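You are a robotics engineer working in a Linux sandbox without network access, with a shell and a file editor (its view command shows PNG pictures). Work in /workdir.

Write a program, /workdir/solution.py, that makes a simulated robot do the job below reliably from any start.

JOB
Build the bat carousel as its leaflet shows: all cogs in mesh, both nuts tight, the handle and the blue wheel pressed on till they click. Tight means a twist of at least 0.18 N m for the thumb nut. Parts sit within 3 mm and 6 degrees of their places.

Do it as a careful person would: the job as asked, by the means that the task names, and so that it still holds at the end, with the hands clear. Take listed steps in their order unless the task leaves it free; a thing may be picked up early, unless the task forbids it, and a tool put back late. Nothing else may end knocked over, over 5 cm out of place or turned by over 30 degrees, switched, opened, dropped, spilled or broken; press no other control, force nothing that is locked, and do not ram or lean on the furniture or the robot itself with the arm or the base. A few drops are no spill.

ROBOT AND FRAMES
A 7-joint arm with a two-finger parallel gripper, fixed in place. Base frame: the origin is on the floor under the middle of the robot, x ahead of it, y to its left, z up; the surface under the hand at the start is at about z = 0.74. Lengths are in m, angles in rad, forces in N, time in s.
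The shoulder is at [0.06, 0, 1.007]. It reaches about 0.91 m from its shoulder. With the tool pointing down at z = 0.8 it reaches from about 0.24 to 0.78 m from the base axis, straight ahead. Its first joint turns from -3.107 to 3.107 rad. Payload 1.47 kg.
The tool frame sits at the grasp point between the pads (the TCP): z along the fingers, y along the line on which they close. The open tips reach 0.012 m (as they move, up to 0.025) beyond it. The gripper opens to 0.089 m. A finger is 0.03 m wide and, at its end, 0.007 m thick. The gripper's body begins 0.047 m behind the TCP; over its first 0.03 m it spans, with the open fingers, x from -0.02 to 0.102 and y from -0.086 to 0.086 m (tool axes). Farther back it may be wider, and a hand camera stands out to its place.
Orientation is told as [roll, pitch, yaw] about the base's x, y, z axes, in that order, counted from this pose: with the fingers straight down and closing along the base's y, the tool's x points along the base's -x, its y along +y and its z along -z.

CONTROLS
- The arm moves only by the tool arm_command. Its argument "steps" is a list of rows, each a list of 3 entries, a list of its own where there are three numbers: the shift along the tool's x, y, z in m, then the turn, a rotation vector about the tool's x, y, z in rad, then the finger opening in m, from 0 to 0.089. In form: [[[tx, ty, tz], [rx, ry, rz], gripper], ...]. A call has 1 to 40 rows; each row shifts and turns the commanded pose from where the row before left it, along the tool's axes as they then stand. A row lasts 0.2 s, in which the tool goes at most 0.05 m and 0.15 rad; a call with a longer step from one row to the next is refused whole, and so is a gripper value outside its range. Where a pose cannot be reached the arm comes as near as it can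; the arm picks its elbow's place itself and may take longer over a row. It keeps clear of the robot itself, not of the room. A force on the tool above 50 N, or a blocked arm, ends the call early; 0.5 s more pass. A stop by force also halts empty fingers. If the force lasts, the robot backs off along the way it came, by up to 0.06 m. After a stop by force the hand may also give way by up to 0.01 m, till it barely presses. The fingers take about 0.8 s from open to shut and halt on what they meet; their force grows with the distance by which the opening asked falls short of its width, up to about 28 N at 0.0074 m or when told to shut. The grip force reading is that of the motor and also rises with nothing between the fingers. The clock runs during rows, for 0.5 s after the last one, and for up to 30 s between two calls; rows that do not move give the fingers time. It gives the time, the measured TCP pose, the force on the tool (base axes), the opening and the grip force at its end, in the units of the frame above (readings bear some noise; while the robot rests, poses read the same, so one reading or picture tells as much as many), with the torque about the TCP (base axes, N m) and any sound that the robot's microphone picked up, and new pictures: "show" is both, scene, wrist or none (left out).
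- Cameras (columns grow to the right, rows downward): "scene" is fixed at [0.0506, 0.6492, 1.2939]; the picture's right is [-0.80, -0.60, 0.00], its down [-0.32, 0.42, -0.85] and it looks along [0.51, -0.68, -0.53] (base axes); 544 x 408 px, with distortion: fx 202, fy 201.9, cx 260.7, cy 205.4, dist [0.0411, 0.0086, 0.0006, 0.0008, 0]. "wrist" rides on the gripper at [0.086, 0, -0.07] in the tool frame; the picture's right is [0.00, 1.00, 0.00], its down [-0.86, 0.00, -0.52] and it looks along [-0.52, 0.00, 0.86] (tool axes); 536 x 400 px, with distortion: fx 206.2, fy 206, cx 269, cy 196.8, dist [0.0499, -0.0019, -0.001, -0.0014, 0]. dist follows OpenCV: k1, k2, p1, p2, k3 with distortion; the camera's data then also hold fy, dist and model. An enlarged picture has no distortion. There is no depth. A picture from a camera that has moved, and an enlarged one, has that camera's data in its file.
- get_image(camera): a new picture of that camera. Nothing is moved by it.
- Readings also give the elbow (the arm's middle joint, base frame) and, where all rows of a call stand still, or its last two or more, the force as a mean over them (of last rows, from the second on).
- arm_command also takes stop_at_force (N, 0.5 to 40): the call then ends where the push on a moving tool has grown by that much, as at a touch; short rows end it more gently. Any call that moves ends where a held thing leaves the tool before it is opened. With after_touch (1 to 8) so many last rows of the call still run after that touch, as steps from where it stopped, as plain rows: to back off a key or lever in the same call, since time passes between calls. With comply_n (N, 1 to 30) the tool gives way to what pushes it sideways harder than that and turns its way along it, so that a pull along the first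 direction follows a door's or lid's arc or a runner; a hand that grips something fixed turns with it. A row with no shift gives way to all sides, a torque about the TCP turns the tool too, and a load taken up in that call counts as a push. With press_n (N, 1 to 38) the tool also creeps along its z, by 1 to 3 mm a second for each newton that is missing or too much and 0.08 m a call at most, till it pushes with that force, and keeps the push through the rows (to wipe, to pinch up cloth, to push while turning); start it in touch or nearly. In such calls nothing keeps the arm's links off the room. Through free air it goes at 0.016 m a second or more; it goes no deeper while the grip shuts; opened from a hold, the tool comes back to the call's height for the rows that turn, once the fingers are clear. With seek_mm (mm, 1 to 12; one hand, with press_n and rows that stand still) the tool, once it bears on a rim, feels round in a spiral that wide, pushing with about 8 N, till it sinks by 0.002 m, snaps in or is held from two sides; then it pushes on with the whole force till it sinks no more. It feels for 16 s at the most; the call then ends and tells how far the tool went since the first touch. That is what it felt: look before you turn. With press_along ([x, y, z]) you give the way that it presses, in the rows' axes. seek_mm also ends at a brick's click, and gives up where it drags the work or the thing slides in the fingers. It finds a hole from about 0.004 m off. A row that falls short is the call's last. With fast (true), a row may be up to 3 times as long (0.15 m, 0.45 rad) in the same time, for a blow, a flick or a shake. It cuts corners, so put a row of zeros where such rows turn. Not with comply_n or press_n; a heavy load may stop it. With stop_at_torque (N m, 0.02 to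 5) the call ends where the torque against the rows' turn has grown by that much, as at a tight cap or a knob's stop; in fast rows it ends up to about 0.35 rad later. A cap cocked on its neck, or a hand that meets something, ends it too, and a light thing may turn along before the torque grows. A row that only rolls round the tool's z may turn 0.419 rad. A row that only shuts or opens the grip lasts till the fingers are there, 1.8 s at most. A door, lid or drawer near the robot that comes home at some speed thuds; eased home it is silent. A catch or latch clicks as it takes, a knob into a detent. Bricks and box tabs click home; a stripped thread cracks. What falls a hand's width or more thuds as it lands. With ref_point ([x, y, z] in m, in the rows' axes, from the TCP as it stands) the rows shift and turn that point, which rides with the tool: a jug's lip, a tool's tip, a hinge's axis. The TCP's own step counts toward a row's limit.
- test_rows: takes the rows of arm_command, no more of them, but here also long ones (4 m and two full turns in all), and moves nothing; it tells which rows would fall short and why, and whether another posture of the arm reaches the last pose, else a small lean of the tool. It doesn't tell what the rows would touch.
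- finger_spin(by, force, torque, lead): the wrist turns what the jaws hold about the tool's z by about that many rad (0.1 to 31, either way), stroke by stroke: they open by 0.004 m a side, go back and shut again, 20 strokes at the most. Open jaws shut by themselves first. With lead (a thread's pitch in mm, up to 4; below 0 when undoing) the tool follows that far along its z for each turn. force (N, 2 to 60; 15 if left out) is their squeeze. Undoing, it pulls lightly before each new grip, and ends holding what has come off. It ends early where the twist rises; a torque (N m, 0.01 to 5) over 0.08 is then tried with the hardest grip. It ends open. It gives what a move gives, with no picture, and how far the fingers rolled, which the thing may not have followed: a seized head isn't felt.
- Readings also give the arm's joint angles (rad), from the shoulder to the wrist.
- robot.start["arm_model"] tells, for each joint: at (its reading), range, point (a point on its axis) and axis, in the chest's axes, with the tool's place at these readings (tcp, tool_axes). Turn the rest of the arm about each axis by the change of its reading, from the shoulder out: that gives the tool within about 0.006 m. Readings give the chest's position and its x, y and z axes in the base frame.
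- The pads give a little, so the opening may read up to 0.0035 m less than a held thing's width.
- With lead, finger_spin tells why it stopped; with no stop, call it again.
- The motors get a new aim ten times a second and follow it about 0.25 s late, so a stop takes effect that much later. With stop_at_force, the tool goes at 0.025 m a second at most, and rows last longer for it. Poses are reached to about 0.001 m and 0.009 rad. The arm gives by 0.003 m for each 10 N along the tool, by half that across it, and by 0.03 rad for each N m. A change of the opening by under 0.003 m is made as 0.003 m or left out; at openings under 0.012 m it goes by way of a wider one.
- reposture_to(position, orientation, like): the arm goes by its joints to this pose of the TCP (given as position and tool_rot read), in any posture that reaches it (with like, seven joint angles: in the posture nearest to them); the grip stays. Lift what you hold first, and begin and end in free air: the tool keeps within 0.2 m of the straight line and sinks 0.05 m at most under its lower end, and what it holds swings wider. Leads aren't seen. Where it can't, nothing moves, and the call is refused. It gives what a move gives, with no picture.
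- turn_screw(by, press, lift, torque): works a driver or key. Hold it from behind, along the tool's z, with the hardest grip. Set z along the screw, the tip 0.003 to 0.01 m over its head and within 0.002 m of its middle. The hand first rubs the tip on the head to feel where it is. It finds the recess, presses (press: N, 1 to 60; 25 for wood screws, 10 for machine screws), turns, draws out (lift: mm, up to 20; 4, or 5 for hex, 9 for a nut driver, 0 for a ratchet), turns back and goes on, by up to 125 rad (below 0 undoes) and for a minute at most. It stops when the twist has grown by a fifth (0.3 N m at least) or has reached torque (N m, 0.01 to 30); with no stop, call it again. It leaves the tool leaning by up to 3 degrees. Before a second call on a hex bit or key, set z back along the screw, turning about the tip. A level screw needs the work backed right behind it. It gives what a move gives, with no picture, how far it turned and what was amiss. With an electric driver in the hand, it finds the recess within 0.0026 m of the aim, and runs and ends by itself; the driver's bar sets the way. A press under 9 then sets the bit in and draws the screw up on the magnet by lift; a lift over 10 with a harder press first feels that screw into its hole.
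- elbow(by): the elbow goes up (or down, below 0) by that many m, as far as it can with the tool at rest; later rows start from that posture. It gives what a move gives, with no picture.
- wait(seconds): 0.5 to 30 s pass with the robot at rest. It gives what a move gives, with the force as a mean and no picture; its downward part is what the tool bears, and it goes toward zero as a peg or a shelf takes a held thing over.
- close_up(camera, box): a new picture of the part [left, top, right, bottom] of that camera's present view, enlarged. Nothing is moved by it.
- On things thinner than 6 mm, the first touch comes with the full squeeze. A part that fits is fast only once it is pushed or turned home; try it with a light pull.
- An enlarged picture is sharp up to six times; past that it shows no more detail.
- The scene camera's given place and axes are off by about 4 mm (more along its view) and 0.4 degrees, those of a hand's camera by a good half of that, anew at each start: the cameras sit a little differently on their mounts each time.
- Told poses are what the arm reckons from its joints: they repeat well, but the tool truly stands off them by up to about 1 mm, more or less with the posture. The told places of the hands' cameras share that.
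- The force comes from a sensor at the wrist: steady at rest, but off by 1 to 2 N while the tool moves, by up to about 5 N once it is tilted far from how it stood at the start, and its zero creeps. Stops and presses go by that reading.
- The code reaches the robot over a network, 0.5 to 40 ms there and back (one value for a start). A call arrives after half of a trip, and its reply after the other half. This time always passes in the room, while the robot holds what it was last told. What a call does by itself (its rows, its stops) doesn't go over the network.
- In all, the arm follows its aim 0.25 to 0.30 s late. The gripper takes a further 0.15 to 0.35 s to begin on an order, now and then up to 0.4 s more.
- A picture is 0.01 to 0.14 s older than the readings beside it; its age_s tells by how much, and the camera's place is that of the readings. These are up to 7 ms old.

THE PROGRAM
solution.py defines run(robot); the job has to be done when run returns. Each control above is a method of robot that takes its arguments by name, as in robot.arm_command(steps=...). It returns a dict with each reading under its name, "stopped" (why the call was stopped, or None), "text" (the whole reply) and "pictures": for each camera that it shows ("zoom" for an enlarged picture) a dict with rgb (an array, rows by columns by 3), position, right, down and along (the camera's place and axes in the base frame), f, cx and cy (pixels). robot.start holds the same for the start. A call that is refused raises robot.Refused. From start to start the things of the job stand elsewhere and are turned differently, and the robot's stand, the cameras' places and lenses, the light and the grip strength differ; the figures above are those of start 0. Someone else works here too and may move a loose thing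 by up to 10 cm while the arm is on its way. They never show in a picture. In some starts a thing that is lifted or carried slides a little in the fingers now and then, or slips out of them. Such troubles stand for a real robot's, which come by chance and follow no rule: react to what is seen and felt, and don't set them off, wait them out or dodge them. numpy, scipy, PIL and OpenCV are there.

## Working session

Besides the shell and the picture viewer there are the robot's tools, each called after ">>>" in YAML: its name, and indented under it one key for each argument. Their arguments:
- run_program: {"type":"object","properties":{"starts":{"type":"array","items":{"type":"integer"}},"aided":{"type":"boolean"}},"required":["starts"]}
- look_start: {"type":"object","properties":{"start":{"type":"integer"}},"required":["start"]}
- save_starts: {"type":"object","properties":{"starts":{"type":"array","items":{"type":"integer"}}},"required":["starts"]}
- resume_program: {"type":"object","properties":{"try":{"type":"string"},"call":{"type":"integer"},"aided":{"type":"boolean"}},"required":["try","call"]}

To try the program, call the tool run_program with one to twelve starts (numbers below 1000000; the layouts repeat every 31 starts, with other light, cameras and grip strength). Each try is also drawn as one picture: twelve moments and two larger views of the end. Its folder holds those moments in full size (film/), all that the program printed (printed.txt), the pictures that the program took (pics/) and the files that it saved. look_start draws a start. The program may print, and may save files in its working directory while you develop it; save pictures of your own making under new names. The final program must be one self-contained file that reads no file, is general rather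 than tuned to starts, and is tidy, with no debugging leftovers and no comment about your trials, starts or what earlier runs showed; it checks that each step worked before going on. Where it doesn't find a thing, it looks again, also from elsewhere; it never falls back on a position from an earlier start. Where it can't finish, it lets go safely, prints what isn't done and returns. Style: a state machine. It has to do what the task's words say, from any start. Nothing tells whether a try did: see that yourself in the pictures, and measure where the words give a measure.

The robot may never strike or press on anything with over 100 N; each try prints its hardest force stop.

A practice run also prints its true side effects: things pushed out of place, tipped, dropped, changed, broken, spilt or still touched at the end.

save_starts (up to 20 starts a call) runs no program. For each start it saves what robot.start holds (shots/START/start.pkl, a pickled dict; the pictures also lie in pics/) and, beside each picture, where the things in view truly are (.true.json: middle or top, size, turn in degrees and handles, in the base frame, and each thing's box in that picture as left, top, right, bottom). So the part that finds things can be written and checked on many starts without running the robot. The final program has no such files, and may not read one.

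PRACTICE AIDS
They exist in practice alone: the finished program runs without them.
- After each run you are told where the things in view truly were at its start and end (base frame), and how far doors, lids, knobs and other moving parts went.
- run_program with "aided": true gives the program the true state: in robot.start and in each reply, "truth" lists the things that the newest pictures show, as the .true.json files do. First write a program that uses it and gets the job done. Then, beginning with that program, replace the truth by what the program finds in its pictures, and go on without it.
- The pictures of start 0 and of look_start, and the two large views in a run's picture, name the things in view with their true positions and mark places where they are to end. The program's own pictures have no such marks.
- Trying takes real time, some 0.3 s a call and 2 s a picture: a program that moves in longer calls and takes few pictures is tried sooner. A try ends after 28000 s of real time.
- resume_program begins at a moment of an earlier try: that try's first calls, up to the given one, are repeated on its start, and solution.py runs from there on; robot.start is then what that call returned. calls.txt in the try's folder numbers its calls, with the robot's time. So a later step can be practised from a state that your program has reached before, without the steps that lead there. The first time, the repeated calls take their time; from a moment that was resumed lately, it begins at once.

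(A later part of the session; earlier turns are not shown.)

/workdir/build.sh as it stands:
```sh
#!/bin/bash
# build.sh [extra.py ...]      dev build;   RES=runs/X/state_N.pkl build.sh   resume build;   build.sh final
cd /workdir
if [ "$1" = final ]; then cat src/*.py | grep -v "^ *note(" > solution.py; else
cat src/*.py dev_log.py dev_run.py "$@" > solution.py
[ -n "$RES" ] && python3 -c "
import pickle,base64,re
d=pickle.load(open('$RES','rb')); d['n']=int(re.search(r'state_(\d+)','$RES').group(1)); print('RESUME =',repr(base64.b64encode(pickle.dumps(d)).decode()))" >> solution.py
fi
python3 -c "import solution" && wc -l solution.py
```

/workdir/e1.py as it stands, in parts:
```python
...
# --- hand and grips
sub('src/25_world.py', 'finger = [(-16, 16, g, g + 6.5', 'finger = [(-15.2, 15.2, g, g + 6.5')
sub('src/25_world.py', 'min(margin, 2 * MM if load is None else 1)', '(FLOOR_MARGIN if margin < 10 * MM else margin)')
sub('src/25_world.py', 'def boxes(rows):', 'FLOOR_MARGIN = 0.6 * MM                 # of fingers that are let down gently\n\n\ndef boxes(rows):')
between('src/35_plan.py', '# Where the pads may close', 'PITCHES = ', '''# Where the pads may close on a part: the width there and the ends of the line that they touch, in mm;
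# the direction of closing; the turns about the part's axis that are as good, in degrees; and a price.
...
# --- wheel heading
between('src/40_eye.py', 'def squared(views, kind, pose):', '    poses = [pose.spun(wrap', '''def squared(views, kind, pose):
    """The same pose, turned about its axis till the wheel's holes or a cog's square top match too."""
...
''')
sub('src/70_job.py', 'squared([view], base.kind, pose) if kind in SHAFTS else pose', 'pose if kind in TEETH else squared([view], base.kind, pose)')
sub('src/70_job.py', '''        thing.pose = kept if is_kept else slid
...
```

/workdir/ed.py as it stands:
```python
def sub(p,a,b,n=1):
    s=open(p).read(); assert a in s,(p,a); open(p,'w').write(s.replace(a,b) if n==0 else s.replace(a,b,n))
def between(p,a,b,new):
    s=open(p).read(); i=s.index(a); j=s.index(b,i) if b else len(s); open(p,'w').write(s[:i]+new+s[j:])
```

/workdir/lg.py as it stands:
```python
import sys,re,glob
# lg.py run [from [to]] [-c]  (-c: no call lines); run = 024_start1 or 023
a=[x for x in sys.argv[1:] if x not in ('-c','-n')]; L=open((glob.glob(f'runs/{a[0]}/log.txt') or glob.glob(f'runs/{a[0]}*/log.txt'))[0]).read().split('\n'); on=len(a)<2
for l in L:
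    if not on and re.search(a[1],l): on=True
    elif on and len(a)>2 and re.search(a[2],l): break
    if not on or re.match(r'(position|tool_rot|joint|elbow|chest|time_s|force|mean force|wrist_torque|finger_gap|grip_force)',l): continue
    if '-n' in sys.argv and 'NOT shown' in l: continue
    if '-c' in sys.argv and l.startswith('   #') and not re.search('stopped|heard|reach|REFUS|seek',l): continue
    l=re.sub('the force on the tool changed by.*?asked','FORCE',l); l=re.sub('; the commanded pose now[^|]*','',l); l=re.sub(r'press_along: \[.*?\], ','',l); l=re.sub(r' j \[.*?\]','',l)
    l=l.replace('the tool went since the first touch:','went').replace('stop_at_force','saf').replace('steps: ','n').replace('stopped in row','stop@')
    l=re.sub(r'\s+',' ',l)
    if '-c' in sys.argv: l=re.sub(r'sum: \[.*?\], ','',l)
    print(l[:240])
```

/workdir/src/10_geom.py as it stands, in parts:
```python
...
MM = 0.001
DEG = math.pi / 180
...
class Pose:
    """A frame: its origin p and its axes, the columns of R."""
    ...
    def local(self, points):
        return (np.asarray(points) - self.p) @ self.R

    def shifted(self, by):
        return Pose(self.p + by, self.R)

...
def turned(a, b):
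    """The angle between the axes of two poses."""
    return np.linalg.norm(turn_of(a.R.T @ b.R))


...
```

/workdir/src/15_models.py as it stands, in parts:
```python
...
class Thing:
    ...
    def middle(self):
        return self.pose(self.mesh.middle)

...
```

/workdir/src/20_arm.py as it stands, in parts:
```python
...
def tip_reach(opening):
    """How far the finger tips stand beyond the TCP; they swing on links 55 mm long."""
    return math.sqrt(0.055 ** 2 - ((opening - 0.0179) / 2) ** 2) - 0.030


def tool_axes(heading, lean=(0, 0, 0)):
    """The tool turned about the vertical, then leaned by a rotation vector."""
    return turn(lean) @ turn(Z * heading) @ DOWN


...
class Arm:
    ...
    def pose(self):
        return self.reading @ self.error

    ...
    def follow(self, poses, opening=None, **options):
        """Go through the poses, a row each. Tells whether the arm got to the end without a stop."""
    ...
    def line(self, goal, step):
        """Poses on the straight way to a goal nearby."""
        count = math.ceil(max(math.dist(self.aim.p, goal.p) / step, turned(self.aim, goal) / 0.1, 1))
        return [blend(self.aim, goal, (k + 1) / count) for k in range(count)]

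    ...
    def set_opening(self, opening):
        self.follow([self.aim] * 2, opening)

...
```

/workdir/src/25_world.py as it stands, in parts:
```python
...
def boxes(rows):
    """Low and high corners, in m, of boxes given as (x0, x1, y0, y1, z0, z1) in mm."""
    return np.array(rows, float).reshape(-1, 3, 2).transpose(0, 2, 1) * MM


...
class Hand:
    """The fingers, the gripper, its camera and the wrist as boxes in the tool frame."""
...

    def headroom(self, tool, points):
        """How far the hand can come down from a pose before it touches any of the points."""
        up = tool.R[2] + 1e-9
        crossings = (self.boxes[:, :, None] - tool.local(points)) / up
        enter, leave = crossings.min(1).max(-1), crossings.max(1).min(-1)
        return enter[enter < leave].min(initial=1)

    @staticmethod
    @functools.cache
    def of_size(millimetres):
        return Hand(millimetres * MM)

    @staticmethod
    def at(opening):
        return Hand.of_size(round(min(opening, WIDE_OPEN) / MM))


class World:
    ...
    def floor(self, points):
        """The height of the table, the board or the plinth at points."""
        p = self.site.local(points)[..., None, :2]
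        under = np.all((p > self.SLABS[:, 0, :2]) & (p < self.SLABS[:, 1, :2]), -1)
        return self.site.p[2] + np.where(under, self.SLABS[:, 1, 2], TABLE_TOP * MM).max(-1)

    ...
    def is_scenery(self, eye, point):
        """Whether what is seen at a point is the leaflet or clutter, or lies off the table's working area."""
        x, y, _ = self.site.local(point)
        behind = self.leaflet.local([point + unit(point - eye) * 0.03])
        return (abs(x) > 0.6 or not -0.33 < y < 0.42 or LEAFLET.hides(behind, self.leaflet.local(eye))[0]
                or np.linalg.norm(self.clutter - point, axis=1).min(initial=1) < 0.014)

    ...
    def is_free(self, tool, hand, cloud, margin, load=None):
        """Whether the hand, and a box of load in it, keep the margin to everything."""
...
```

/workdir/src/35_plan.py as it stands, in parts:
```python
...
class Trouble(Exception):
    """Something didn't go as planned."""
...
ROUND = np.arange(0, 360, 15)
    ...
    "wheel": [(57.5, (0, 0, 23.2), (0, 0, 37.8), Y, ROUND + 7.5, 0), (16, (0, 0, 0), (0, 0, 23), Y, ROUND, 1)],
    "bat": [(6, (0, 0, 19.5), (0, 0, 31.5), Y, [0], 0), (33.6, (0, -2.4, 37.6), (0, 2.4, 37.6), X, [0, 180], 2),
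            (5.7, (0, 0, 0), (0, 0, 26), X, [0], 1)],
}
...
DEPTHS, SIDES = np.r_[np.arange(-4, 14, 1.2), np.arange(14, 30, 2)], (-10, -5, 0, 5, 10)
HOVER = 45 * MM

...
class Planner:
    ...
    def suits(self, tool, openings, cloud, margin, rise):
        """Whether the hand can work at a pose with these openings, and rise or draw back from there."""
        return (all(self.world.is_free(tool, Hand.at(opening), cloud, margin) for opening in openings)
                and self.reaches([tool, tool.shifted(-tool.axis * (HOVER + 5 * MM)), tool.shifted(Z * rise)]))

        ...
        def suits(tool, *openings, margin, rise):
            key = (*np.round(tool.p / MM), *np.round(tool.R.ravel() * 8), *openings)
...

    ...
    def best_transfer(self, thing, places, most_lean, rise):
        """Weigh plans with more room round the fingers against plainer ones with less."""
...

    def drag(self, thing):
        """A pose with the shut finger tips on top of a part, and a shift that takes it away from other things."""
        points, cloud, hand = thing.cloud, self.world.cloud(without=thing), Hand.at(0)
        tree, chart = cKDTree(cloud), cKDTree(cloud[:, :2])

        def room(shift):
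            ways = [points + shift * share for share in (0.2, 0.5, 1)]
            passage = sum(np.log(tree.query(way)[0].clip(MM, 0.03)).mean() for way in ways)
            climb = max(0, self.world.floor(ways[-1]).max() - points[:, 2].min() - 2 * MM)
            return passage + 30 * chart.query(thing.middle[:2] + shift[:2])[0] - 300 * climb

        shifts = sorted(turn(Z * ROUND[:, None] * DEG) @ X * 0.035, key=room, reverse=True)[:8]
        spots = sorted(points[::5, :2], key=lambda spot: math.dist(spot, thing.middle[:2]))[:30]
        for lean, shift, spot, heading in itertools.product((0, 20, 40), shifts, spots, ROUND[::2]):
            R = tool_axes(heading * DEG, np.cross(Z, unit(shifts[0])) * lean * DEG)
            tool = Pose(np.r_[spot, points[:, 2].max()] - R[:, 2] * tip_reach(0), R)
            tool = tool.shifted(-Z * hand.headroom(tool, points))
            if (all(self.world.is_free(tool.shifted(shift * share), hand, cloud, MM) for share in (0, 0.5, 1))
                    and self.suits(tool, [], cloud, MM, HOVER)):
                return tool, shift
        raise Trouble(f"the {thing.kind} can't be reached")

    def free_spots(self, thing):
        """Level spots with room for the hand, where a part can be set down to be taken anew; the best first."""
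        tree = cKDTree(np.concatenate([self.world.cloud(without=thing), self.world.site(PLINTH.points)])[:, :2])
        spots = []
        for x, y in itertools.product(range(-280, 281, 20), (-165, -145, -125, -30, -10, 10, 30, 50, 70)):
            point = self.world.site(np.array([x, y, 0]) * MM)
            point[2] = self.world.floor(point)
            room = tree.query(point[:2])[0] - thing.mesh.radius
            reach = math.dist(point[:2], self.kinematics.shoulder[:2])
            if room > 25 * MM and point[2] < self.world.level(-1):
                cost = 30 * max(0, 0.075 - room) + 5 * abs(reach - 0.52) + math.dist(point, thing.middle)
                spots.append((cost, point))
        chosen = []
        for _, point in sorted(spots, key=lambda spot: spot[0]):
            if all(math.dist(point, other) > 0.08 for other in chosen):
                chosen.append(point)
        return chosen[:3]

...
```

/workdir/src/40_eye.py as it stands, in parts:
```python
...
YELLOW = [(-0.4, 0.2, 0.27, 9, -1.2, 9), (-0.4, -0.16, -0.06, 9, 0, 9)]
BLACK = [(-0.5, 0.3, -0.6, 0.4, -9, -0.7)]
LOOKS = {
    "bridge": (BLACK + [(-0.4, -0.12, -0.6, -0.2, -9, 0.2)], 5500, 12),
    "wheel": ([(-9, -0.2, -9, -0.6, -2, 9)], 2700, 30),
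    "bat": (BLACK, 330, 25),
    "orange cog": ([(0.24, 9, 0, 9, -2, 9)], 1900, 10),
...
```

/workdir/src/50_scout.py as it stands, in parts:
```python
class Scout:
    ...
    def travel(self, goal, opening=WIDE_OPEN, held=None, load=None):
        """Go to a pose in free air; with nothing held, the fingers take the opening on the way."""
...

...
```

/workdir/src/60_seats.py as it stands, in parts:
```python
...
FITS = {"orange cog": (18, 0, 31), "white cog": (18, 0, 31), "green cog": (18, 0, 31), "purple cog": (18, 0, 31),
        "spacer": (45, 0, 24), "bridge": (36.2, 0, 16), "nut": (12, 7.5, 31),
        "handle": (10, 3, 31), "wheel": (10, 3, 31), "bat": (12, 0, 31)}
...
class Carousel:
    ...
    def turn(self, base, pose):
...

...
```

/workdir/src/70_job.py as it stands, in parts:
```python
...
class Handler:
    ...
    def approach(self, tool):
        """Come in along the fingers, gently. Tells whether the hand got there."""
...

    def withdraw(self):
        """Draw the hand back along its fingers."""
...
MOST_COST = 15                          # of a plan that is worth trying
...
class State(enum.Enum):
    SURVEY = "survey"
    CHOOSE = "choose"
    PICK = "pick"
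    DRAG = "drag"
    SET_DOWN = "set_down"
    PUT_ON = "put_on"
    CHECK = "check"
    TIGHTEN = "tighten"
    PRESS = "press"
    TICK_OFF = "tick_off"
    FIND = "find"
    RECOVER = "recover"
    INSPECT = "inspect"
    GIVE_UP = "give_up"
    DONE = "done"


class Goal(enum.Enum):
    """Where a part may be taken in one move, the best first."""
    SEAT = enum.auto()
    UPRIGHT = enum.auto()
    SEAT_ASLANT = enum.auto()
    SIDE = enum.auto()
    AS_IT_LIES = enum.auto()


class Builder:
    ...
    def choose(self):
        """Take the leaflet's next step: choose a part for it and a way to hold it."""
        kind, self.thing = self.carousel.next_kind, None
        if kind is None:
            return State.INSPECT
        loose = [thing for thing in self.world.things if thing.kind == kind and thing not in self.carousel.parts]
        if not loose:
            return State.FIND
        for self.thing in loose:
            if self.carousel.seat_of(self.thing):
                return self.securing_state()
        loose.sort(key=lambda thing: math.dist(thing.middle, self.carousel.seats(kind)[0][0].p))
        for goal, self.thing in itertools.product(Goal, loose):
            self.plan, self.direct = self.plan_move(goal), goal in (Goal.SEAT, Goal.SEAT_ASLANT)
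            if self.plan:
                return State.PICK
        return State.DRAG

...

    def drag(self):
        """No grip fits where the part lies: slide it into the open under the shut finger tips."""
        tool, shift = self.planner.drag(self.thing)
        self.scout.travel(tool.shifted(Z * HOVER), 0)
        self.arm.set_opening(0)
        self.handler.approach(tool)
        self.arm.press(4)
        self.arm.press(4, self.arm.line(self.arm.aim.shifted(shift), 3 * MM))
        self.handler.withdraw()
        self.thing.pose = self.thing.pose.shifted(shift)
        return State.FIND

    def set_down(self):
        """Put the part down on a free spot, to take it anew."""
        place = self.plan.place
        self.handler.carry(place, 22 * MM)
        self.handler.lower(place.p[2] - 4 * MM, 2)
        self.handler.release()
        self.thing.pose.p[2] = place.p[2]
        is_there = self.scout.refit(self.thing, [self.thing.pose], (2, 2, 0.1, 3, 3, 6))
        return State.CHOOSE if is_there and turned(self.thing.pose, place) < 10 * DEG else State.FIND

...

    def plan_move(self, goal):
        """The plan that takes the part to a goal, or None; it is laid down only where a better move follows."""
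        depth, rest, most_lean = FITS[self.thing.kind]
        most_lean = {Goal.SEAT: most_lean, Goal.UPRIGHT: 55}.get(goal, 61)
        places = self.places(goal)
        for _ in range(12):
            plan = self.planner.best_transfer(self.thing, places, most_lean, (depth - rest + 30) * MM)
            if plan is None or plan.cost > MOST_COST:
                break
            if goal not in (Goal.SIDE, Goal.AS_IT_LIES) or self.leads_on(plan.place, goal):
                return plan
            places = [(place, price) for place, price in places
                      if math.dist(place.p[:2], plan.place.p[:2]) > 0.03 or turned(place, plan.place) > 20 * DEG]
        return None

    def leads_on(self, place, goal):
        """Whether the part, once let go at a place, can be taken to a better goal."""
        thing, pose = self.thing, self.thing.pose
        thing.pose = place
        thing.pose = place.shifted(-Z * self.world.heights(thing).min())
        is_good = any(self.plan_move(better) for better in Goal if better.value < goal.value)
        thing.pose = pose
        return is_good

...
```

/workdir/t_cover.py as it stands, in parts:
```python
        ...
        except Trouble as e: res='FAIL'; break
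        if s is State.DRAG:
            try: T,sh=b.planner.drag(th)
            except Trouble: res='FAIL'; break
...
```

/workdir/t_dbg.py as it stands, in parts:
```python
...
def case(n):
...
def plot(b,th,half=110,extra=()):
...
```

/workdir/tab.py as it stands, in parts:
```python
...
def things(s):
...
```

```bash
cd /workdir && python3 lg.py 028_start1 -c | head -120
```

```text
== choose (call 368) bat direct=True w6 open20 cost 0.72 lean 0->0 tip [ 0. 0. 18.7] cpu 1.8
== pick bat (after call 368)
 shown bat [158.3 151.4 -22.2] tilt 0.6 head -0.0 0.79/113 pic 370 true [0, 1, 1] tilt 0 yaw 0
grip kept [-0.14 -0.21 -0.01] [ 0.09 -0.21 0.5 ]
 shown bat [158.0 151.9 28.1] tilt 0.7 head -0.4 0.60/126 pic 376 true [1, 0, 1] tilt 1 yaw 1
== put_on bat (after call 376)
 #377 arm {n14, g: 20.0} -> [0.5513, 0.0334, 0.9307] F [-0.3, 0.7, -1.1] gap 0.02 heard: thud
DROPPED bat near [74.1 63.5 106.6] tilt 0.1 head 42.6
TROUBLE dropped on purpose
== recover bat (after call 379)
== find bat (after call 381)
 NOT shown bat [45.9 22.1 89.9] tilt 62.1 head -177.7 0.14/323 pic 385 true [43, -37, -112] tilt 72 yaw -128
 NOT shown bat [37.2 8.1 82.5] tilt 4.6 head 71.2 0.11/292 pic 385 true [54, -24, -116] tilt 72 yaw -17
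 NOT shown bat [37.2 8.1 82.5] tilt 4.6 head -108.8 0.11/292 pic 385 true [54, -24, -116] tilt 72 yaw 163
 shown bat [42.6 66.4 -20.0] tilt 70.9 head -156.3 0.56/365 pic 392 true [1, 1, 2] tilt 72 yaw -149
== choose (call 392) bat direct=True w6 open20 cost 0.68 lean 0->0 tip [ 0. 0. 17.5] cpu 0.1
== pick bat (after call 392)
 shown bat [224.6 151.7 -21.6] tilt 0.2 head 0.1 0.81/113 pic 394 true [0, 1, 1] tilt 0 yaw 0
grip kept [-0.42 -0.14 -0.01] [ 0.11 -0.54 0.31]
 shown bat [224.7 152.3 28.3] tilt 0.6 head -0.1 0.61/126 pic 400 true [1, 1, 1] tilt 0 yaw 1
== put_on bat (after call 400)
 #401 arm {n7, g: 20.0} -> [0.6357, -0.0746, 0.9118] F [-0.2, 0.5, -0.4] gap 0.02 heard: thud
DROPPED bat near [219.8 131.5 87.9] tilt 0.6 head -0.1
TROUBLE dropped on purpose
== recover bat (after call 403)
== find bat (after call 405)
 NOT shown bat [-65.0 -341.5 -16.9] tilt 91.6 head 171.1 0.33/331 pic 413 true [404, -108, 7] tilt 72 yaw -116
 NOT shown bat [-17.1 -341.3 -16.2] tilt 93.7 head -152.6 0.31/320 pic 413 true [403, -105, 7] tilt 72 yaw -152
 NOT shown bat [-61.0 -341.6 -16.6] tilt 92.3 head 153.5 0.26/313 pic 413 true [403, -104, 6] tilt 72 yaw -98
 NOT shown bat [132.5 96.4 4.0] tilt 85.5 head 86.8 0.08/314 pic 417 true [-11, 67, -17] tilt 72 yaw -31
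 NOT shown bat [-124.0 4.3 44.6] tilt 65.8 head 86.7 0.33/367 pic 447 true [78, -186, -65] tilt 72 yaw -31
 NOT shown bat [-124.2 2.3 42.4] tilt 50.7 head 87.7 0.25/332 pic 447 true [76, -186, -68] tilt 72 yaw -32
 NOT shown bat [-133.4 -10.9 72.5] tilt 105.5 head 171.0 0.17/273 pic 447 true [72, -174, -77] tilt 72 yaw -116
 #474 elbow {by: 0.1} -> [0.271, 0.1208, 0.9237] F [0.1, 0.5, -0.5] gap 0.0888 out of reach, approached as far as the arm can: row 1
 NOT shown bat [-13.1 -342.2 -18.8] tilt 86.7 head -156.5 0.24/336 pic 475 true [404, -101, 7] tilt 72 yaw -148
 #477 elbow {by: 0.1} -> [0.1721, 0.2243, 0.9138] F [0.1, 0.3, -0.3] gap 0.0888 out of reach, approached as far as the arm can: row 1
 NOT shown bat [-111.7 -343.3 -20.3] tilt 91.3 head 148.8 0.28/319 pic 480 true [405, -154, 10] tilt 72 yaw -93
 NOT shown bat [-52.5 -343.1 -20.5] tilt 89.9 head -147.4 0.27/332 pic 480 true [405, -141, 9] tilt 72 yaw -157
 NOT shown bat [-74.9 -344.8 -31.3] tilt 65.4 head -173.3 0.16/343 pic 480 true [408, -161, 11] tilt 72 yaw -131
TROUBLE the bat isn't found
== recover (after call 480)
== choose (call 483) bat direct=True w6 open20 cost 0.70 lean 0->0 tip [ 0. 0. 18.7] cpu 0.1
== pick bat (after call 483)
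 shown bat [290.3 152.0 -22.2] tilt 0.1 head 180.0 0.79/114 pic 485 true [0, 1, 1] tilt 0 yaw -180
grip kept [-0.58 -0.13 -0.02] [ 0.15 -0.37 0.57]
 shown bat [289.4 151.5 27.4] tilt 0.4 head 179.4 0.55/126 pic 491 true [1, 0, 2] tilt 0 yaw -179
== put_on bat (after call 491)
 #492 arm {n12, g: 20.0} -> [0.58, -0.0014, 0.923] F [-0.3, 0.1, 0.1] gap 0.02 heard: thud
DROPPED bat near [146.6 88.8 87.3] tilt 0.1 head -146.6
TROUBLE dropped on purpose
== recover bat (after call 494)
== find bat (after call 496)
 NOT shown bat [75.1 51.1 -2.2] tilt 58.7 head 177.0 0.38/272 pic 503 true [11, 32, -21] tilt 72 yaw -122
 NOT shown bat [69.6 52.8 1.4] tilt 90.0 head -180.0 0.35/235 pic 503 true [10, 30, -12] tilt 72 yaw -125
 NOT shown bat [68.4 52.8 1.0] tilt 90.0 head -180.0 0.32/241 pic 503 true [10, 29, -12] tilt 72 yaw -125
 NOT shown bat [95.7 19.5 73.0] tilt 83.4 head -176.2 0.25/157 pic 507 true [40, 11, -87] tilt 72 yaw -128
 NOT shown bat [45.2 24.5 97.4] tilt 173.7 head 132.4 0.15/89 pic 507 true [39, -15, -86] tilt 72 yaw -77
 NOT shown bat [74.4 29.9 89.3] tilt 80.2 head -163.1 0.17/282 pic 507 true [37, -10, -104] tilt 72 yaw -141
 NOT shown bat [-123.8 3.7 43.9] tilt 62.4 head 86.9 0.33/366 pic 537 true [78, -186, -65] tilt 72 yaw -31
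 NOT shown bat [-123.9 -4.2 44.8] tilt 42.2 head 88.1 0.25/334 pic 537 true [81, -185, -73] tilt 72 yaw -33
 NOT shown bat [-127.3 -13.3 50.3] tilt 76.7 head 175.2 0.18/308 pic 537 true [74, -168, -67] tilt 72 yaw -120
 NOT shown bat [-41.9 -14.8 18.7] tilt 91.4 head -169.3 0.26/234 pic 541 true [77, -128, -29] tilt 72 yaw -135
 NOT shown bat [-86.6 -12.0 62.6] tilt 108.7 head 173.1 0.39/219 pic 545 true [74, -128, -66] tilt 72 yaw -118
 NOT shown bat [-112.1 -11.7 43.2] tilt 69.7 head 174.2 0.31/300 pic 545 true [73, -154, -62] tilt 72 yaw -119
 NOT shown bat [-35.1 -12.6 54.0] tilt 95.9 head -171.7 0.30/269 pic 545 true [75, -121, -63] tilt 72 yaw -133
 #572 elbow {by: 0.1} -> [0.2704, 0.1194, 0.9234] F [-0.1, 0.5, -0.5] gap 0.0888 out of reach, approached as far as the arm can: row 1
 NOT shown bat [-12.8 -342.5 -20.5] tilt 88.1 head -153.4 0.31/333 pic 573 true [404, -101, 9] tilt 72 yaw -151
 #575 elbow {by: 0.1} -> [0.1734, 0.2253, 0.9134] F [-0.4, 0.1, -0.6] gap 0.0888 out of reach, approached as far as the arm can: row 1
 NOT shown bat [-114.0 -342.8 -19.2] tilt 91.6 head 148.7 0.29/319 pic 578 true [404, -157, 9] tilt 72 yaw -93
 NOT shown bat [-76.7 -345.4 -33.9] tilt 61.6 head -173.8 0.16/342 pic 578 true [408, -162, 12] tilt 72 yaw -131
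TROUBLE the bat isn't found
== recover (after call 578)
== drag bat (after call 581)
== find bat (after call 588)
 shown bat [43.3 66.8 -19.9] tilt 71.1 head -155.5 0.55/368 pic 595 true [1, 1, 2] tilt 72 yaw -149
 NOT shown bat [-24.3 -341.2 -16.4] tilt 92.5 head -171.9 0.35/329 pic 599 true [404, -113, 6] tilt 72 yaw -133
 NOT shown bat [-69.0 -341.5 -17.2] tilt 90.2 head 172.8 0.34/335 pic 599 true [404, -113, 6] tilt 72 yaw -117
 NOT shown bat [-21.5 -341.4 -16.3] tilt 92.5 head -152.5 0.33/325 pic 599 true [403, -111, 6] tilt 72 yaw -152
== drag bat (after call 599)
== find bat (after call 606)
 #608 elbow {by: 0.1} -> [0.6288, 0.0183, 1.0505] F [0.0, 0.2, -0.4] gap 0.0888 out of reach, approached as far as the arm can: row 1
 shown bat [43.6 67.0 -19.8] tilt 71.1 head -155.6 0.57/367 pic 614 true [0, 1, 1] tilt 72 yaw -149
 NOT shown bat [-50.1 -341.5 -17.8] tilt 88.3 head 173.0 0.32/336 pic 618 true [404, -94, 6] tilt 72 yaw -118
 NOT shown bat [-21.8 -341.5 -16.6] tilt 93.1 head -152.9 0.32/319 pic 618 true [403, -111, 7] tilt 72 yaw -152
 NOT shown bat [-47.5 -341.5 -16.5] tilt 93.0 head 153.2 0.27/312 pic 618 true [403, -91, 7] tilt 72 yaw -98
== drag bat (after call 618)
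== find bat (after call 625)
 shown bat [43.6 66.9 -20.0] tilt 71.2 head -155.4 0.57/367 pic 632 true [1, 1, 2] tilt 72 yaw -149
 NOT shown bat [-74.2 -341.3 -15.8] tilt 91.7 head 172.6 0.33/334 pic 636 true [403, -118, 5] tilt 72 yaw -117
 NOT shown bat [-18.7 -341.9 -21.9] tilt 87.8 head -152.8 0.32/328 pic 636 true [404, -108, 10] tilt 72 yaw -152
 NOT shown bat [-43.7 -341.3 -15.3] tilt 92.7 head 153.4 0.28/313 pic 636 true [403, -87, 5] tilt 72 yaw -98
== drag bat (after call 636)
== find bat (after call 643)
 #645 elbow {by: 0.1} -> [0.6288, 0.0192, 1.0499] F [0.0, 0.1, -0.3] gap 0.0888 out of reach, approached as far as the arm can: row 1
 #649 elbow {by: 0.1} -> [0.5534, 0.0073, 0.9236] F [-0.2, 0.1, -0.3] gap 0.0888 out of reach, approached as far as the arm can: row 1
 #652 elbow {by: 0.1} -> [0.5842, -0.0489, 0.9246] F [0.0, 0.2, -0.1] gap 0.0888 out of reach, approached as far as the arm can: row 1
 shown bat [43.5 66.9 -20.1] tilt 71.2 head -155.4 0.57/368 pic 653 true [2, 1, 2] tilt 72 yaw -149
 NOT shown bat [-72.0 -341.3 -16.2] tilt 92.0 head 172.5 0.34/334 pic 657 true [404, -116, 6] tilt 72 yaw -117
 NOT shown bat [-39.9 -341.4 -16.2] tilt 91.4 head 153.0 0.28/314 pic 657 true [404, -84, 6] tilt 72 yaw -98
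 NOT shown bat [-21.6 -341.3 -16.5] tilt 89.9 head -150.9 0.26/327 pic 657 true [404, -111, 5] tilt 72 yaw -154
== drag bat (after call 657)
 #659 elbow {by: 0.1} -> [0.6033, 0.0048, 0.8431] F [-0.1, 0.0, -0.3] gap 0.0 out of reach, approached as far as the arm can: row 1
== find bat (after call 665)
 shown bat [43.7 67.0 -20.0] tilt 71.2 head -155.1 0.57/363 pic 672 true [1, 1, 2] tilt 72 yaw -149
 NOT shown bat [-69.7 -341.2 -15.8] tilt 92.6 head 172.4 0.33/334 pic 676 true [404, -113, 6] tilt 72 yaw -117
 NOT shown bat [-20.5 -341.2 -15.5] tilt 93.1 head -152.7 0.33/319 pic 676 true [404, -110, 6] tilt 72 yaw -152
 NOT shown bat [-43.3 -341.4 -15.7] tilt 91.4 head 153.0 0.27/313 pic 676 true [404, -87, 5] tilt 72 yaw -98
== drag bat (after call 676)
 #678 elbow {by: 0.1} -> [0.6033, 0.0038, 0.8431] F [-0.1, -0.1, -0.1] gap 0.0 out of reach, approached as far as the arm can: row 1
== find bat (after call 684)
 #686 elbow {by: 0.1} -> [0.63, 0.0178, 1.0505] F [-0.3, 0.1, -0.1] gap 0.0888 out of reach, approached as far as the arm can: row 1
 shown bat [43.9 67.0 -19.8] tilt 71.2 head -155.3 0.57/363 pic 692 true [1, 2, 1] tilt 72 yaw -149
 NOT shown bat [-66.9 -341.3 -15.6] tilt 92.7 head 172.4 0.33/334 pic 696 true [404, -110, 6] tilt 72 yaw -117
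 NOT shown bat [-17.5 -341.1 -15.3] tilt 93.1 head -152.6 0.32/319 pic 696 true [404, -107, 5] tilt 72 yaw -152
 NOT shown bat [-37.7 -341.3 -15.6] tilt 91.6 head 153.1 0.28/313 pic 696 true [404, -81, 5] tilt 72 yaw -98
== drag bat (after call 696)
 #698 elbow {by: 0.1} -> [0.6036, 0.0063, 0.8426] F [-0.4, -0.1, 0.0] gap 0.0 out of reach, approached as far as the arm can: row 1
== find bat (after call 704)
 #706 elbow {by: 0.1} -> [0.6279, 0.0163, 1.05] F [-0.2, 0.0, -0.1] gap 0.0884 out of reach, approached as far as the arm can: row 1
 shown bat [43.7 67.0 -20.3] tilt 71.2 head -155.2 0.57/369 pic 712 true [1, 1, 2] tilt 72 yaw -149
```

```bash
cd /workdir && ls runs/028_start1/ov_* | sed -n 5,16p | tr '\n' ' '; cat mont.py; python3 lg.py 028_start1 "after call 405" "after call 480" | grep -v NOT | cut -c1-150 | head -20; cat t_cal.py
```

```text
runs/028_start1/ov_0387.jpg runs/028_start1/ov_0388.jpg runs/028_start1/ov_0390.jpg runs/028_start1/ov_0392.jpg runs/028_start1/ov_0394.jpg runs/028_start1/ov_0400.jpg runs/028_start1/ov_0407.jpg runs/028_start1/ov_0408.jpg runs/028_start1/ov_0411.jpg runs/028_start1/ov_0413.jpg runs/028_start1/ov_0415.jpg runs/028_start1/ov_0417.jpg import sys,cv2,numpy as np
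def mont(out,files,cols=2,rot=False,scale=1):
    ims=[cv2.imread(f) if isinstance(f,str) else f for f in files]
    if rot: ims=[i[::-1,::-1] for i in ims]
    if scale!=1: ims=[cv2.resize(i,None,fx=scale,fy=scale,interpolation=cv2.INTER_CUBIC if scale>1 else cv2.INTER_AREA) for i in ims]
    h=max(i.shape[0] for i in ims); w=max(i.shape[1] for i in ims)
    rows=-(-len(ims)//cols)
    M=np.zeros((rows*h,cols*w,3),np.uint8)
    for k,i in enumerate(ims): M[k//cols*h:k//cols*h+i.shape[0],k%cols*w:k%cols*w+i.shape[1]]=i
    cv2.imwrite(out,M)
if __name__=='__main__':
    mont(sys.argv[1],sys.argv[5:],int(sys.argv[2]),int(sys.argv[3]),float(sys.argv[4]))
== find bat (after call 405)
 #406 arm {n9, sum: [12.5, -2.0, -79.7], g: 89.0} -> [0.6343, -0.0865, 1.0501] F [-0.1, 0.5, -0.4] gap 0.0888 
 #409 arm {n40, sum: [-177.8, -144.8, 200.3], g: 89.0} -> [0.2778, 0.0983, 0.9222] F [-0.1, 0.6, -0.3] gap 0.0888 
 #410 arm {n2, sum: [0.0, 0.0, 0.0], g: 89.0} -> [0.278, 0.0984, 0.9223] F [-0.2, 0.4, -0.1] gap 0.0888 
 #412 arm {n32, sum: [-3.2, 10.0, 0.9], g: 89.0} -> [0.2838, 0.0765, 0.9193] F [-0.1, 0.8, -0.3] gap 0.0888 
 #414 arm {n24, sum: [244.5, -83.3, -2.3], g: 89.0} -> [0.5803, -0.0515, 0.9216] F [-0.3, 0.3, -0.3] gap 0.0888 
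 #416 arm {n18, sum: [61.7, 21.8, 2.4], g: 89.0} -> [0.6148, -0.115, 0.9292] F [-0.1, 0.5, -0.4] gap 0.0888 
 #418 arm {n27, sum: [-41.6, 203.7, -158.6], g: 89.0} -> [0.422, -0.3718, 1.0491] F [-0.1, 0.3, -0.1] gap 0.0888 
 #419 arm {n3, sum: [-1.7, 0.8, -0.9], g: 89.0} -> [0.4219, -0.3738, 1.05] F [0.0, 0.3, -0.2] gap 0.0888 
 #422 arm {n10, sum: [183.5, -4.3, 0.1], g: 89.0} -> [0.5292, -0.2255, 1.0496] F [-0.3, 0.3, -0.1] gap 0.0888 
 #425 arm {n10, sum: [180.9, -5.4, -0.9], g: 89.0} -> [0.5763, -0.0519, 1.0502] F [-0.1, 0.2, -0.2] gap 0.0888 
 #428 arm {n9, sum: [181.1, -3.6, 0.2], g: 89.0} -> [0.5656, 0.1279, 1.0512] F [0.0, 0.4, -0.3] gap 0.0888 
 #431 arm {n10, sum: [182.0, -6.0, 1.7], g: 89.0} -> [0.4905, 0.2925, 1.0484] F [-0.2, 0.1, -0.3] gap 0.0888 
 #434 arm {n9, sum: [181.6, -4.8, -1.6], g: 89.0} -> [0.3648, 0.4224, 1.0496] F [-0.1, 0.3, -0.5] gap 0.0888 
 #437 arm {n10, sum: [181.2, -5.3, -0.6], g: 89.0} -> [0.2018, 0.5005, 1.0488] F [-0.1, 0.3, -0.3] gap 0.0888 
 #440 arm {n39, sum: [-54.6, 274.0, 169.0], g: 89.0} -> [0.5209, 0.2262, 0.93] F [-0.1, 0.2, -0.1] gap 0.0888 
 #442 arm {n22, sum: [-3.8, -10.4, 1.0], g: 89.0} -> [0.5126, 0.2372, 0.9259] F [-0.1, 0.4, -0.2] gap 0.0888 
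 #444 arm {n18, sum: [-58.7, 28.2, -48.1], g: 89.0} -> [0.5029, 0.1657, 0.9723] F [-0.3, 0.4, -0.3] gap 0.0888 
 #446 arm {n18, sum: [59.8, -30.0, 3.8], g: 89.0} -> [0.5121, 0.2377, 0.974] F [0.0, 0.2, -0.3] gap 0.0888 
 #448 arm {n26, sum: [17.8, -249.4, -115.8], g: 89.0} -> [0.3134, 0.5443, 1.0508] F [-0.1, 0.4, -0.2] gap 0.0888 
from vt import *
import json
def pics(run):
    out=[]
    for f in sorted(glob.glob(run+'/pics/*_zoom.json'),key=lambda f:int(f.split('/')[-1].split('_')[0])):
        out.append(f)
    return out
def view(f,lens=Pose()):
    d=json.load(open(f)); d['rgb']=cv2.imread(f.replace('.json','.png'))[:,:,::-1]
    v=View(d,lens); v.screens.append((Hand.at(0.089).screen,v.tool)); return v
def rep(site,lens): return f'{np.round(site.p*1000,1)} {site.heading/DEG:.2f} tilt {site.tilt/DEG:.2f} lens {np.round(lens.p*1000,1)} {np.round(turn_of(lens.R)/DEG,2)}'
if __name__=='__main__':
  for run in sorted(glob.glob('runs/026_start*')):
    P=pics(run); S=[view(f) for f in P[:14]]; C=[view(f) for f in P[14:26]]
    d=pickle.load(open(sorted(glob.glob(run+'/state_*.pkl'))[0],'rb')); s0=Pose(*d['site']); l0=Pose(*d['lens'])
    a=calibrate(C,PLINTH,s0,l0)
    S2=[v for v in S if len(v.edges(PLINTH,s0)[0])>50]
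    b=calibrate(C+S2,PLINTH,s0,l0)
    print(run[5:],len(S2)); print('   ',rep(*a),'%.2f'%match(C,PLINTH,a[0])[0]); print('   ',rep(*b),'%.2f %.2f'%(match(C,PLINTH,b[0])[0],match(S2,PLINTH,b[0])[0]))
```

```bash
cd /workdir/runs/028_start1 && python3 ../../mont.py ../../v/m.png 3 0 0.9 ov_0407.jpg ov_0408.jpg ov_0411.jpg ov_0423.jpg ov_0424.jpg ov_0427.jpg; ls pics | sed -n 1,12p
```

```text
418_zoom.json
418_zoom.png
420_zoom.json
420_zoom.png
426_zoom.json
426_zoom.png
434_zoom.json
434_zoom.png
436_zoom.json
436_zoom.png
438_zoom.json
438_zoom.png
```

View /workdir/v/m.png

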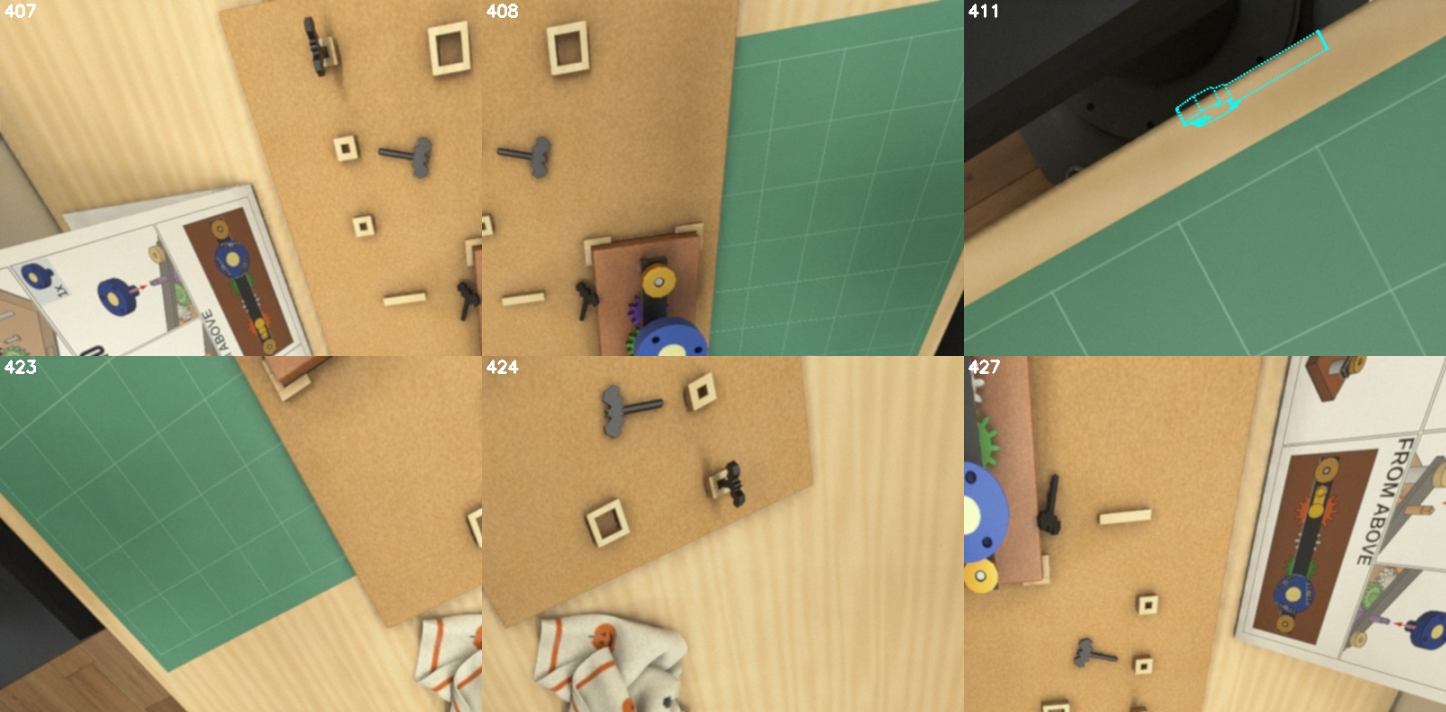

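```bash
cd /workdir && python3 lg.py 028_start1 "== drag bat .after call 581" "== find" | cut -c1-220; python3 lg.py 028_start1 "== drag bat .after call 599" "== find" | cut -c1-220; cd runs/028_start1;  python3 ../../mont.py ../../v/m.png 2 0 1 ov_0593.jpg ov_0595.jpg
```

```text
== drag bat (after call 581)
 #582 arm {n16, sum: [297.3, 116.3, 206.8], g: 0.0} -> [0.6048, 0.0074, 0.8427] F [-0.2, 0.5, -0.5] gap 0.0 
 #583 arm {n2, sum: [0.0, 0.0, 0.0], g: 0.0} -> [0.6049, 0.0074, 0.8428] F [0.0, 0.4, -0.6] gap 0.0 
 #584 arm {n5, sum: [-1.4, 1.5, 14.8], g: 0.0} -> [0.6028, 0.0064, 0.8279] F [-0.4, 0.5, -0.4] gap 0.0 
 #585 arm {n13, saf: 5, sum: [-0.1, -0.2, 30.0], g: 0.0} -> [0.6026, 0.0062, 0.7981] F [-0.3, 0.2, -0.5] gap 0.0 
 #586 arm {n2, press_n: 4, sum: [0.0, 0.0, 0.0], g: 0.0} -> [0.603, 0.0066, 0.7951] F [0.1, 0.8, 1.3] gap 0.0 
 #587 arm {n12, press_n: 4, sum: [9.2, -33.8, 0.0], g: 0.0} -> [0.6282, 0.0314, 0.78] F [-0.3, 0.2, -0.5] gap 0.0 
 #588 arm {n8, sum: [0.0, -0.0, -45.0], g: 0.0} -> [0.6283, 0.0308, 0.8248] F [-0.4, 0.3, -0.5] gap 0.0 
== drag bat (after call 599)
 #600 arm {n18, sum: [225.4, -204.2, 7.0], g: 0.0} -> [0.6037, 0.0063, 0.8421] F [-0.2, 0.4, -0.5] gap 0.0 
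 #601 arm {n2, sum: [0.0, 0.0, 0.0], g: 0.0} -> [0.6038, 0.0063, 0.8422] F [-0.2, 0.3, -0.5] gap 0.0 
 #602 arm {n5, sum: [-1.0, 1.0, 14.4], g: 0.0} -> [0.6016, 0.0065, 0.8276] F [-0.3, 0.3, -0.4] gap 0.0 
 #603 arm {n12, saf: 5, sum: [0.5, 0.1, 30.0], g: 0.0} -> [0.602, 0.0066, 0.7981] F [-0.4, 0.3, -0.5] gap 0.0 
 #604 arm {n2, press_n: 4, sum: [0.0, 0.0, 0.0], g: 0.0} -> [0.6023, 0.0067, 0.7951] F [-1.1, 0.6, 2.0] gap 0.0 
 #605 arm {n12, press_n: 4, sum: [9.1, -33.8, 0.0], g: 0.0} -> [0.6267, 0.0307, 0.7802] F [-0.1, 0.4, -0.4] gap 0.0 
 #606 arm {n8, sum: [0.0, 0.0, -45.0], g: 0.0} -> [0.6271, 0.0301, 0.8258] F [-0.2, 0.2, -0.7] gap 0.0 
```

View /workdir/v/m.png

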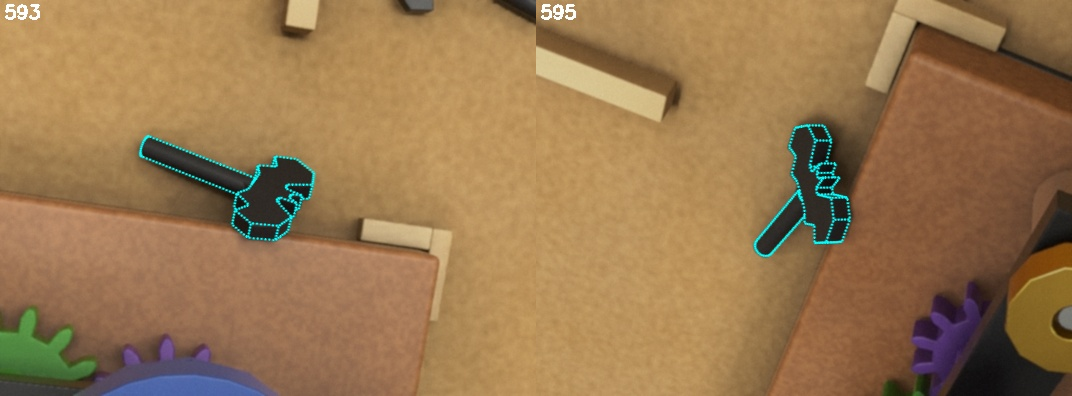

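```bash
cd /workdir && python3 - <<'E'
from ed import *
sub('src/40_eye.py','''BLACK = [(-0.5, 0.3, -0.6, 0.4, -9, -0.7)]
''','''BLACK = [(-0.5, 0.3, -0.6, 0.4, -9, -0.7)]
SHEEN = [(-0.4, -0.12, -0.6, -0.2, -9, 0.2)]    # of a black face that catches the light
''')
sub('src/40_eye.py','(BLACK + [(-0.4, -0.12, -0.6, -0.2, -9, 0.2)], 5500, 12)','(BLACK + SHEEN, 5500, 12)')
sub('src/40_eye.py','"bat": (BLACK, 330, 25)','"bat": (BLACK + SHEEN, 450, 12)')
sub('src/25_world.py','not -0.33 < y < 0.42','not -0.29 < y < 0.42')
between('src/25_world.py','    def headroom(','    @staticmethod','''    def free_run(self, tool, way, points):
        """How far the hand can go from a pose, in a direction, before it touches any of the points."""
        crossings = (self.boxes[:, :, None] - tool.local(points)) / (1e-9 - way @ tool.R)
        enter, leave = crossings.min(1).max(-1), crossings.max(1).min(-1)
        return enter[enter < leave].min(initial=1)

''')
between('src/35_plan.py','    def drag(self, thing):','    def free_spots(','''    def nudge(self, thing):
        """A pose with the shut finger tips behind a part, and a shift that pushes it away from other things."""
        points, cloud, hand = thing.cloud, self.world.cloud(without=thing), Hand.at(0)
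        tree, chart = cKDTree(cloud), cKDTree(cloud[:, :2])

        def room(way):
            stages = [points + way * distance * MM for distance in (7, 17, 35)]
            passage = sum(np.log(tree.query(stage)[0].clip(MM, 0.03)).mean() for stage in stages)
            climb = max(0, self.world.floor(stages[-1]).max() - points[:, 2].min() - 2 * MM)
            return passage + 30 * chart.query(stages[-1].mean(0)[:2])[0] - 300 * climb

        ways = sorted(turn(Z * ROUND[:, None] * DEG) @ X, key=room, reverse=True)[:12]
        spots = points[np.unique(np.round(points / (6 * MM)), axis=0, return_index=True)[1]] - Z * 2 * MM
        spots = sorted(spots, key=lambda spot: math.dist(spot[:2], thing.middle[:2]) + 2 * spot[2])[:40]
        for way, lean, spot, quarter in itertools.product(ways, (0, 25), spots, range(4)):
            R = tool_axes(math.atan2(way[1], way[0]) + quarter * math.pi / 2, np.cross(Z, ways[0]) * lean * DEG)
            tool = Pose(spot - way * 0.3 - R[:, 2] * tip_reach(0), R)
            tool = tool.shifted(way * (hand.free_run(tool, way, points) - 3 * MM))
            if (not any(math.dist(tool.p, other.p) < 6 * MM for other in self.barred)
                    and all(self.world.is_free(tool.shifted(way * k * NUDGE / 3), hand, cloud, MM) for k in range(4))
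                    and hand.free_run(tool, -tool.axis, points) > HOVER and self.suits(tool, [], cloud, MM, HOVER)):
                return tool, way * NUDGE
        raise Trouble(f"the {thing.kind} can't be reached")

''')
sub('src/35_plan.py','HOVER = 45 * MM','HOVER, NUDGE = 45 * MM, 36 * MM')
sub('src/35_plan.py','''(0, 2.4, 37.6), X, [0, 180], 2),
            (5.7, (0, 0, 0), (0, 0, 26), X, [0], 1)],''','''(0, 2.4, 37.6), X, [0, 180], 2)]
    + [(5.7, (0, 0, 0), (0, 0, 26), turn(Z * a * DEG) @ X, [0], 1) for a in np.arange(0, 180, 22.5)],''')
between('src/70_job.py','    def drag(self):','    def set_down(','''    def nudge(self):
        """No grip fits where the part lies: push it into the open with the shut finger tips."""
        tool, shift = self.planner.nudge(self.thing)
        self.planner.barred.append(tool)
        self.scout.travel(tool.shifted(-tool.axis * HOVER), 0)
        self.arm.set_opening(0)
        self.handler.approach(tool)
        self.arm.follow(self.arm.line(self.arm.aim.shifted(shift), 4 * MM), stop_at_force=6)
        self.thing.pose = self.thing.pose.shifted(self.arm.pose.p - tool.p)
        self.handler.withdraw()
        return State.FIND

''')
sub('src/70_job.py','DRAG = "drag"','NUDGE = "nudge"')
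sub('src/70_job.py','State.DRAG','State.NUDGE')
between('src/70_job.py','    def plan_move(','    def leads_on(','''    def plan_move(self, goal):
        """The plan that takes the part to a goal, or None; it is laid down where a better move can follow."""
        depth, rest, most_lean = FITS[self.thing.kind]
        most_lean = {Goal.SEAT: most_lean, Goal.UPRIGHT: 55}.get(goal, 61)
        places = self.places(goal)
        for _ in range(12):
            plan = self.planner.best_transfer(self.thing, places, most_lean, (depth - rest + 30) * MM)
            if plan is None or plan.cost > MOST_COST:
                break
            if goal not in (Goal.SIDE, Goal.AS_IT_LIES) or self.leads_on(plan.place, goal):
                return plan
            places = [(place, price) for place, price in places
                      if math.dist(place.p[:2], plan.place.p[:2]) > 0.03 or turned(place, plan.place) > 20 * DEG]
        return None

''')
sub('src/70_job.py','''    AS_IT_LIES = enum.auto()
''','''    AS_IT_LIES = enum.auto()
    ANYHOW = enum.auto()
''')
sub('t_cover.py','''        if s is State.DRAG:
            try: T,sh=b.planner.drag(th)''','''        if s is State.NUDGE:
            try: T,sh=b.planner.nudge(th)''')
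E
./build.sh && (python3 t_cover.py 0/1 all 208 209 211 458  > /tmp/a.txt & python3 t_cover.py 0/1 all 578 83 145 242 > /tmp/b.txt; wait); cat /tmp/a.txt /tmp/b.txt
cat > t_d1.py <<'E'
from t_dbg import *
ims=[]
for n in (578,209,145,242,170,211):
    b,th=case(n); t0=time.time()
    try: T,sh=b.planner.nudge(th); H=Hand.at(0); P=H.points[H.points[:,2]>0.01]; ex=[T(P),T.shifted(sh)(P)]; s=f'lean {180-T.tilt/DEG:.0f} z {b.world.site.local(T([0,0,tip_reach(0)]))[2]/MM:.1f}'
    except Trouble as e: ex=[]; s='none'
    im=plot(b,th,70,ex); cv2.putText(im,f'{n} {th.kind} {s} {time.time()-t0:.1f}s',(2,12),0,0.5,(0,0,0)); ims.append(im)
cv2.imwrite('v/cases.png',np.vstack([np.hstack(ims[:3]),np.hstack(ims[3:])]))
E
python3 t_d1.py
```

```text
2194 solution.py
ok 208 bat [211.0 175.2 -17.9] tilt 92.0 head 117.5 | w34 c6.3 13>15 t90>92 | w34 c9.7 62>30 15s
FAIL 209 bat [93.0 60.8 -20.4] tilt 31.3 head -167.1 17s
ok 211 bat [-9.0 29.3 45.5] tilt 179.9 head 36.0 | w6 c9.0 30>60 t90>70 | w6 c5.3 40>30 8s
ok 458 bat [189.2 189.1 -17.9] tilt 92.0 head 68.5 | w6 c1.7 2>0 t90>92 | w34 c9.9 47>45 t0>0 | w6 c0.6 0>0 4s
ok 83 bat [153.3 47.7 -17.9] tilt 92.0 head -3.2 | w6 c3.3 2>0 t90>92 | w34 c9.9 47>45 t0>0 | w6 c0.6 0>0 16s
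FAIL 145 bat [75.9 43.4 3.9] tilt 92.0 head -84.2 14s
FAIL 242 bat [40.4 66.7 -19.2] tilt 71.0 head 11.7 11s
FAIL 578 bat [21.3 -122.2 -26.8] tilt 92.0 head -8.9 11s
```

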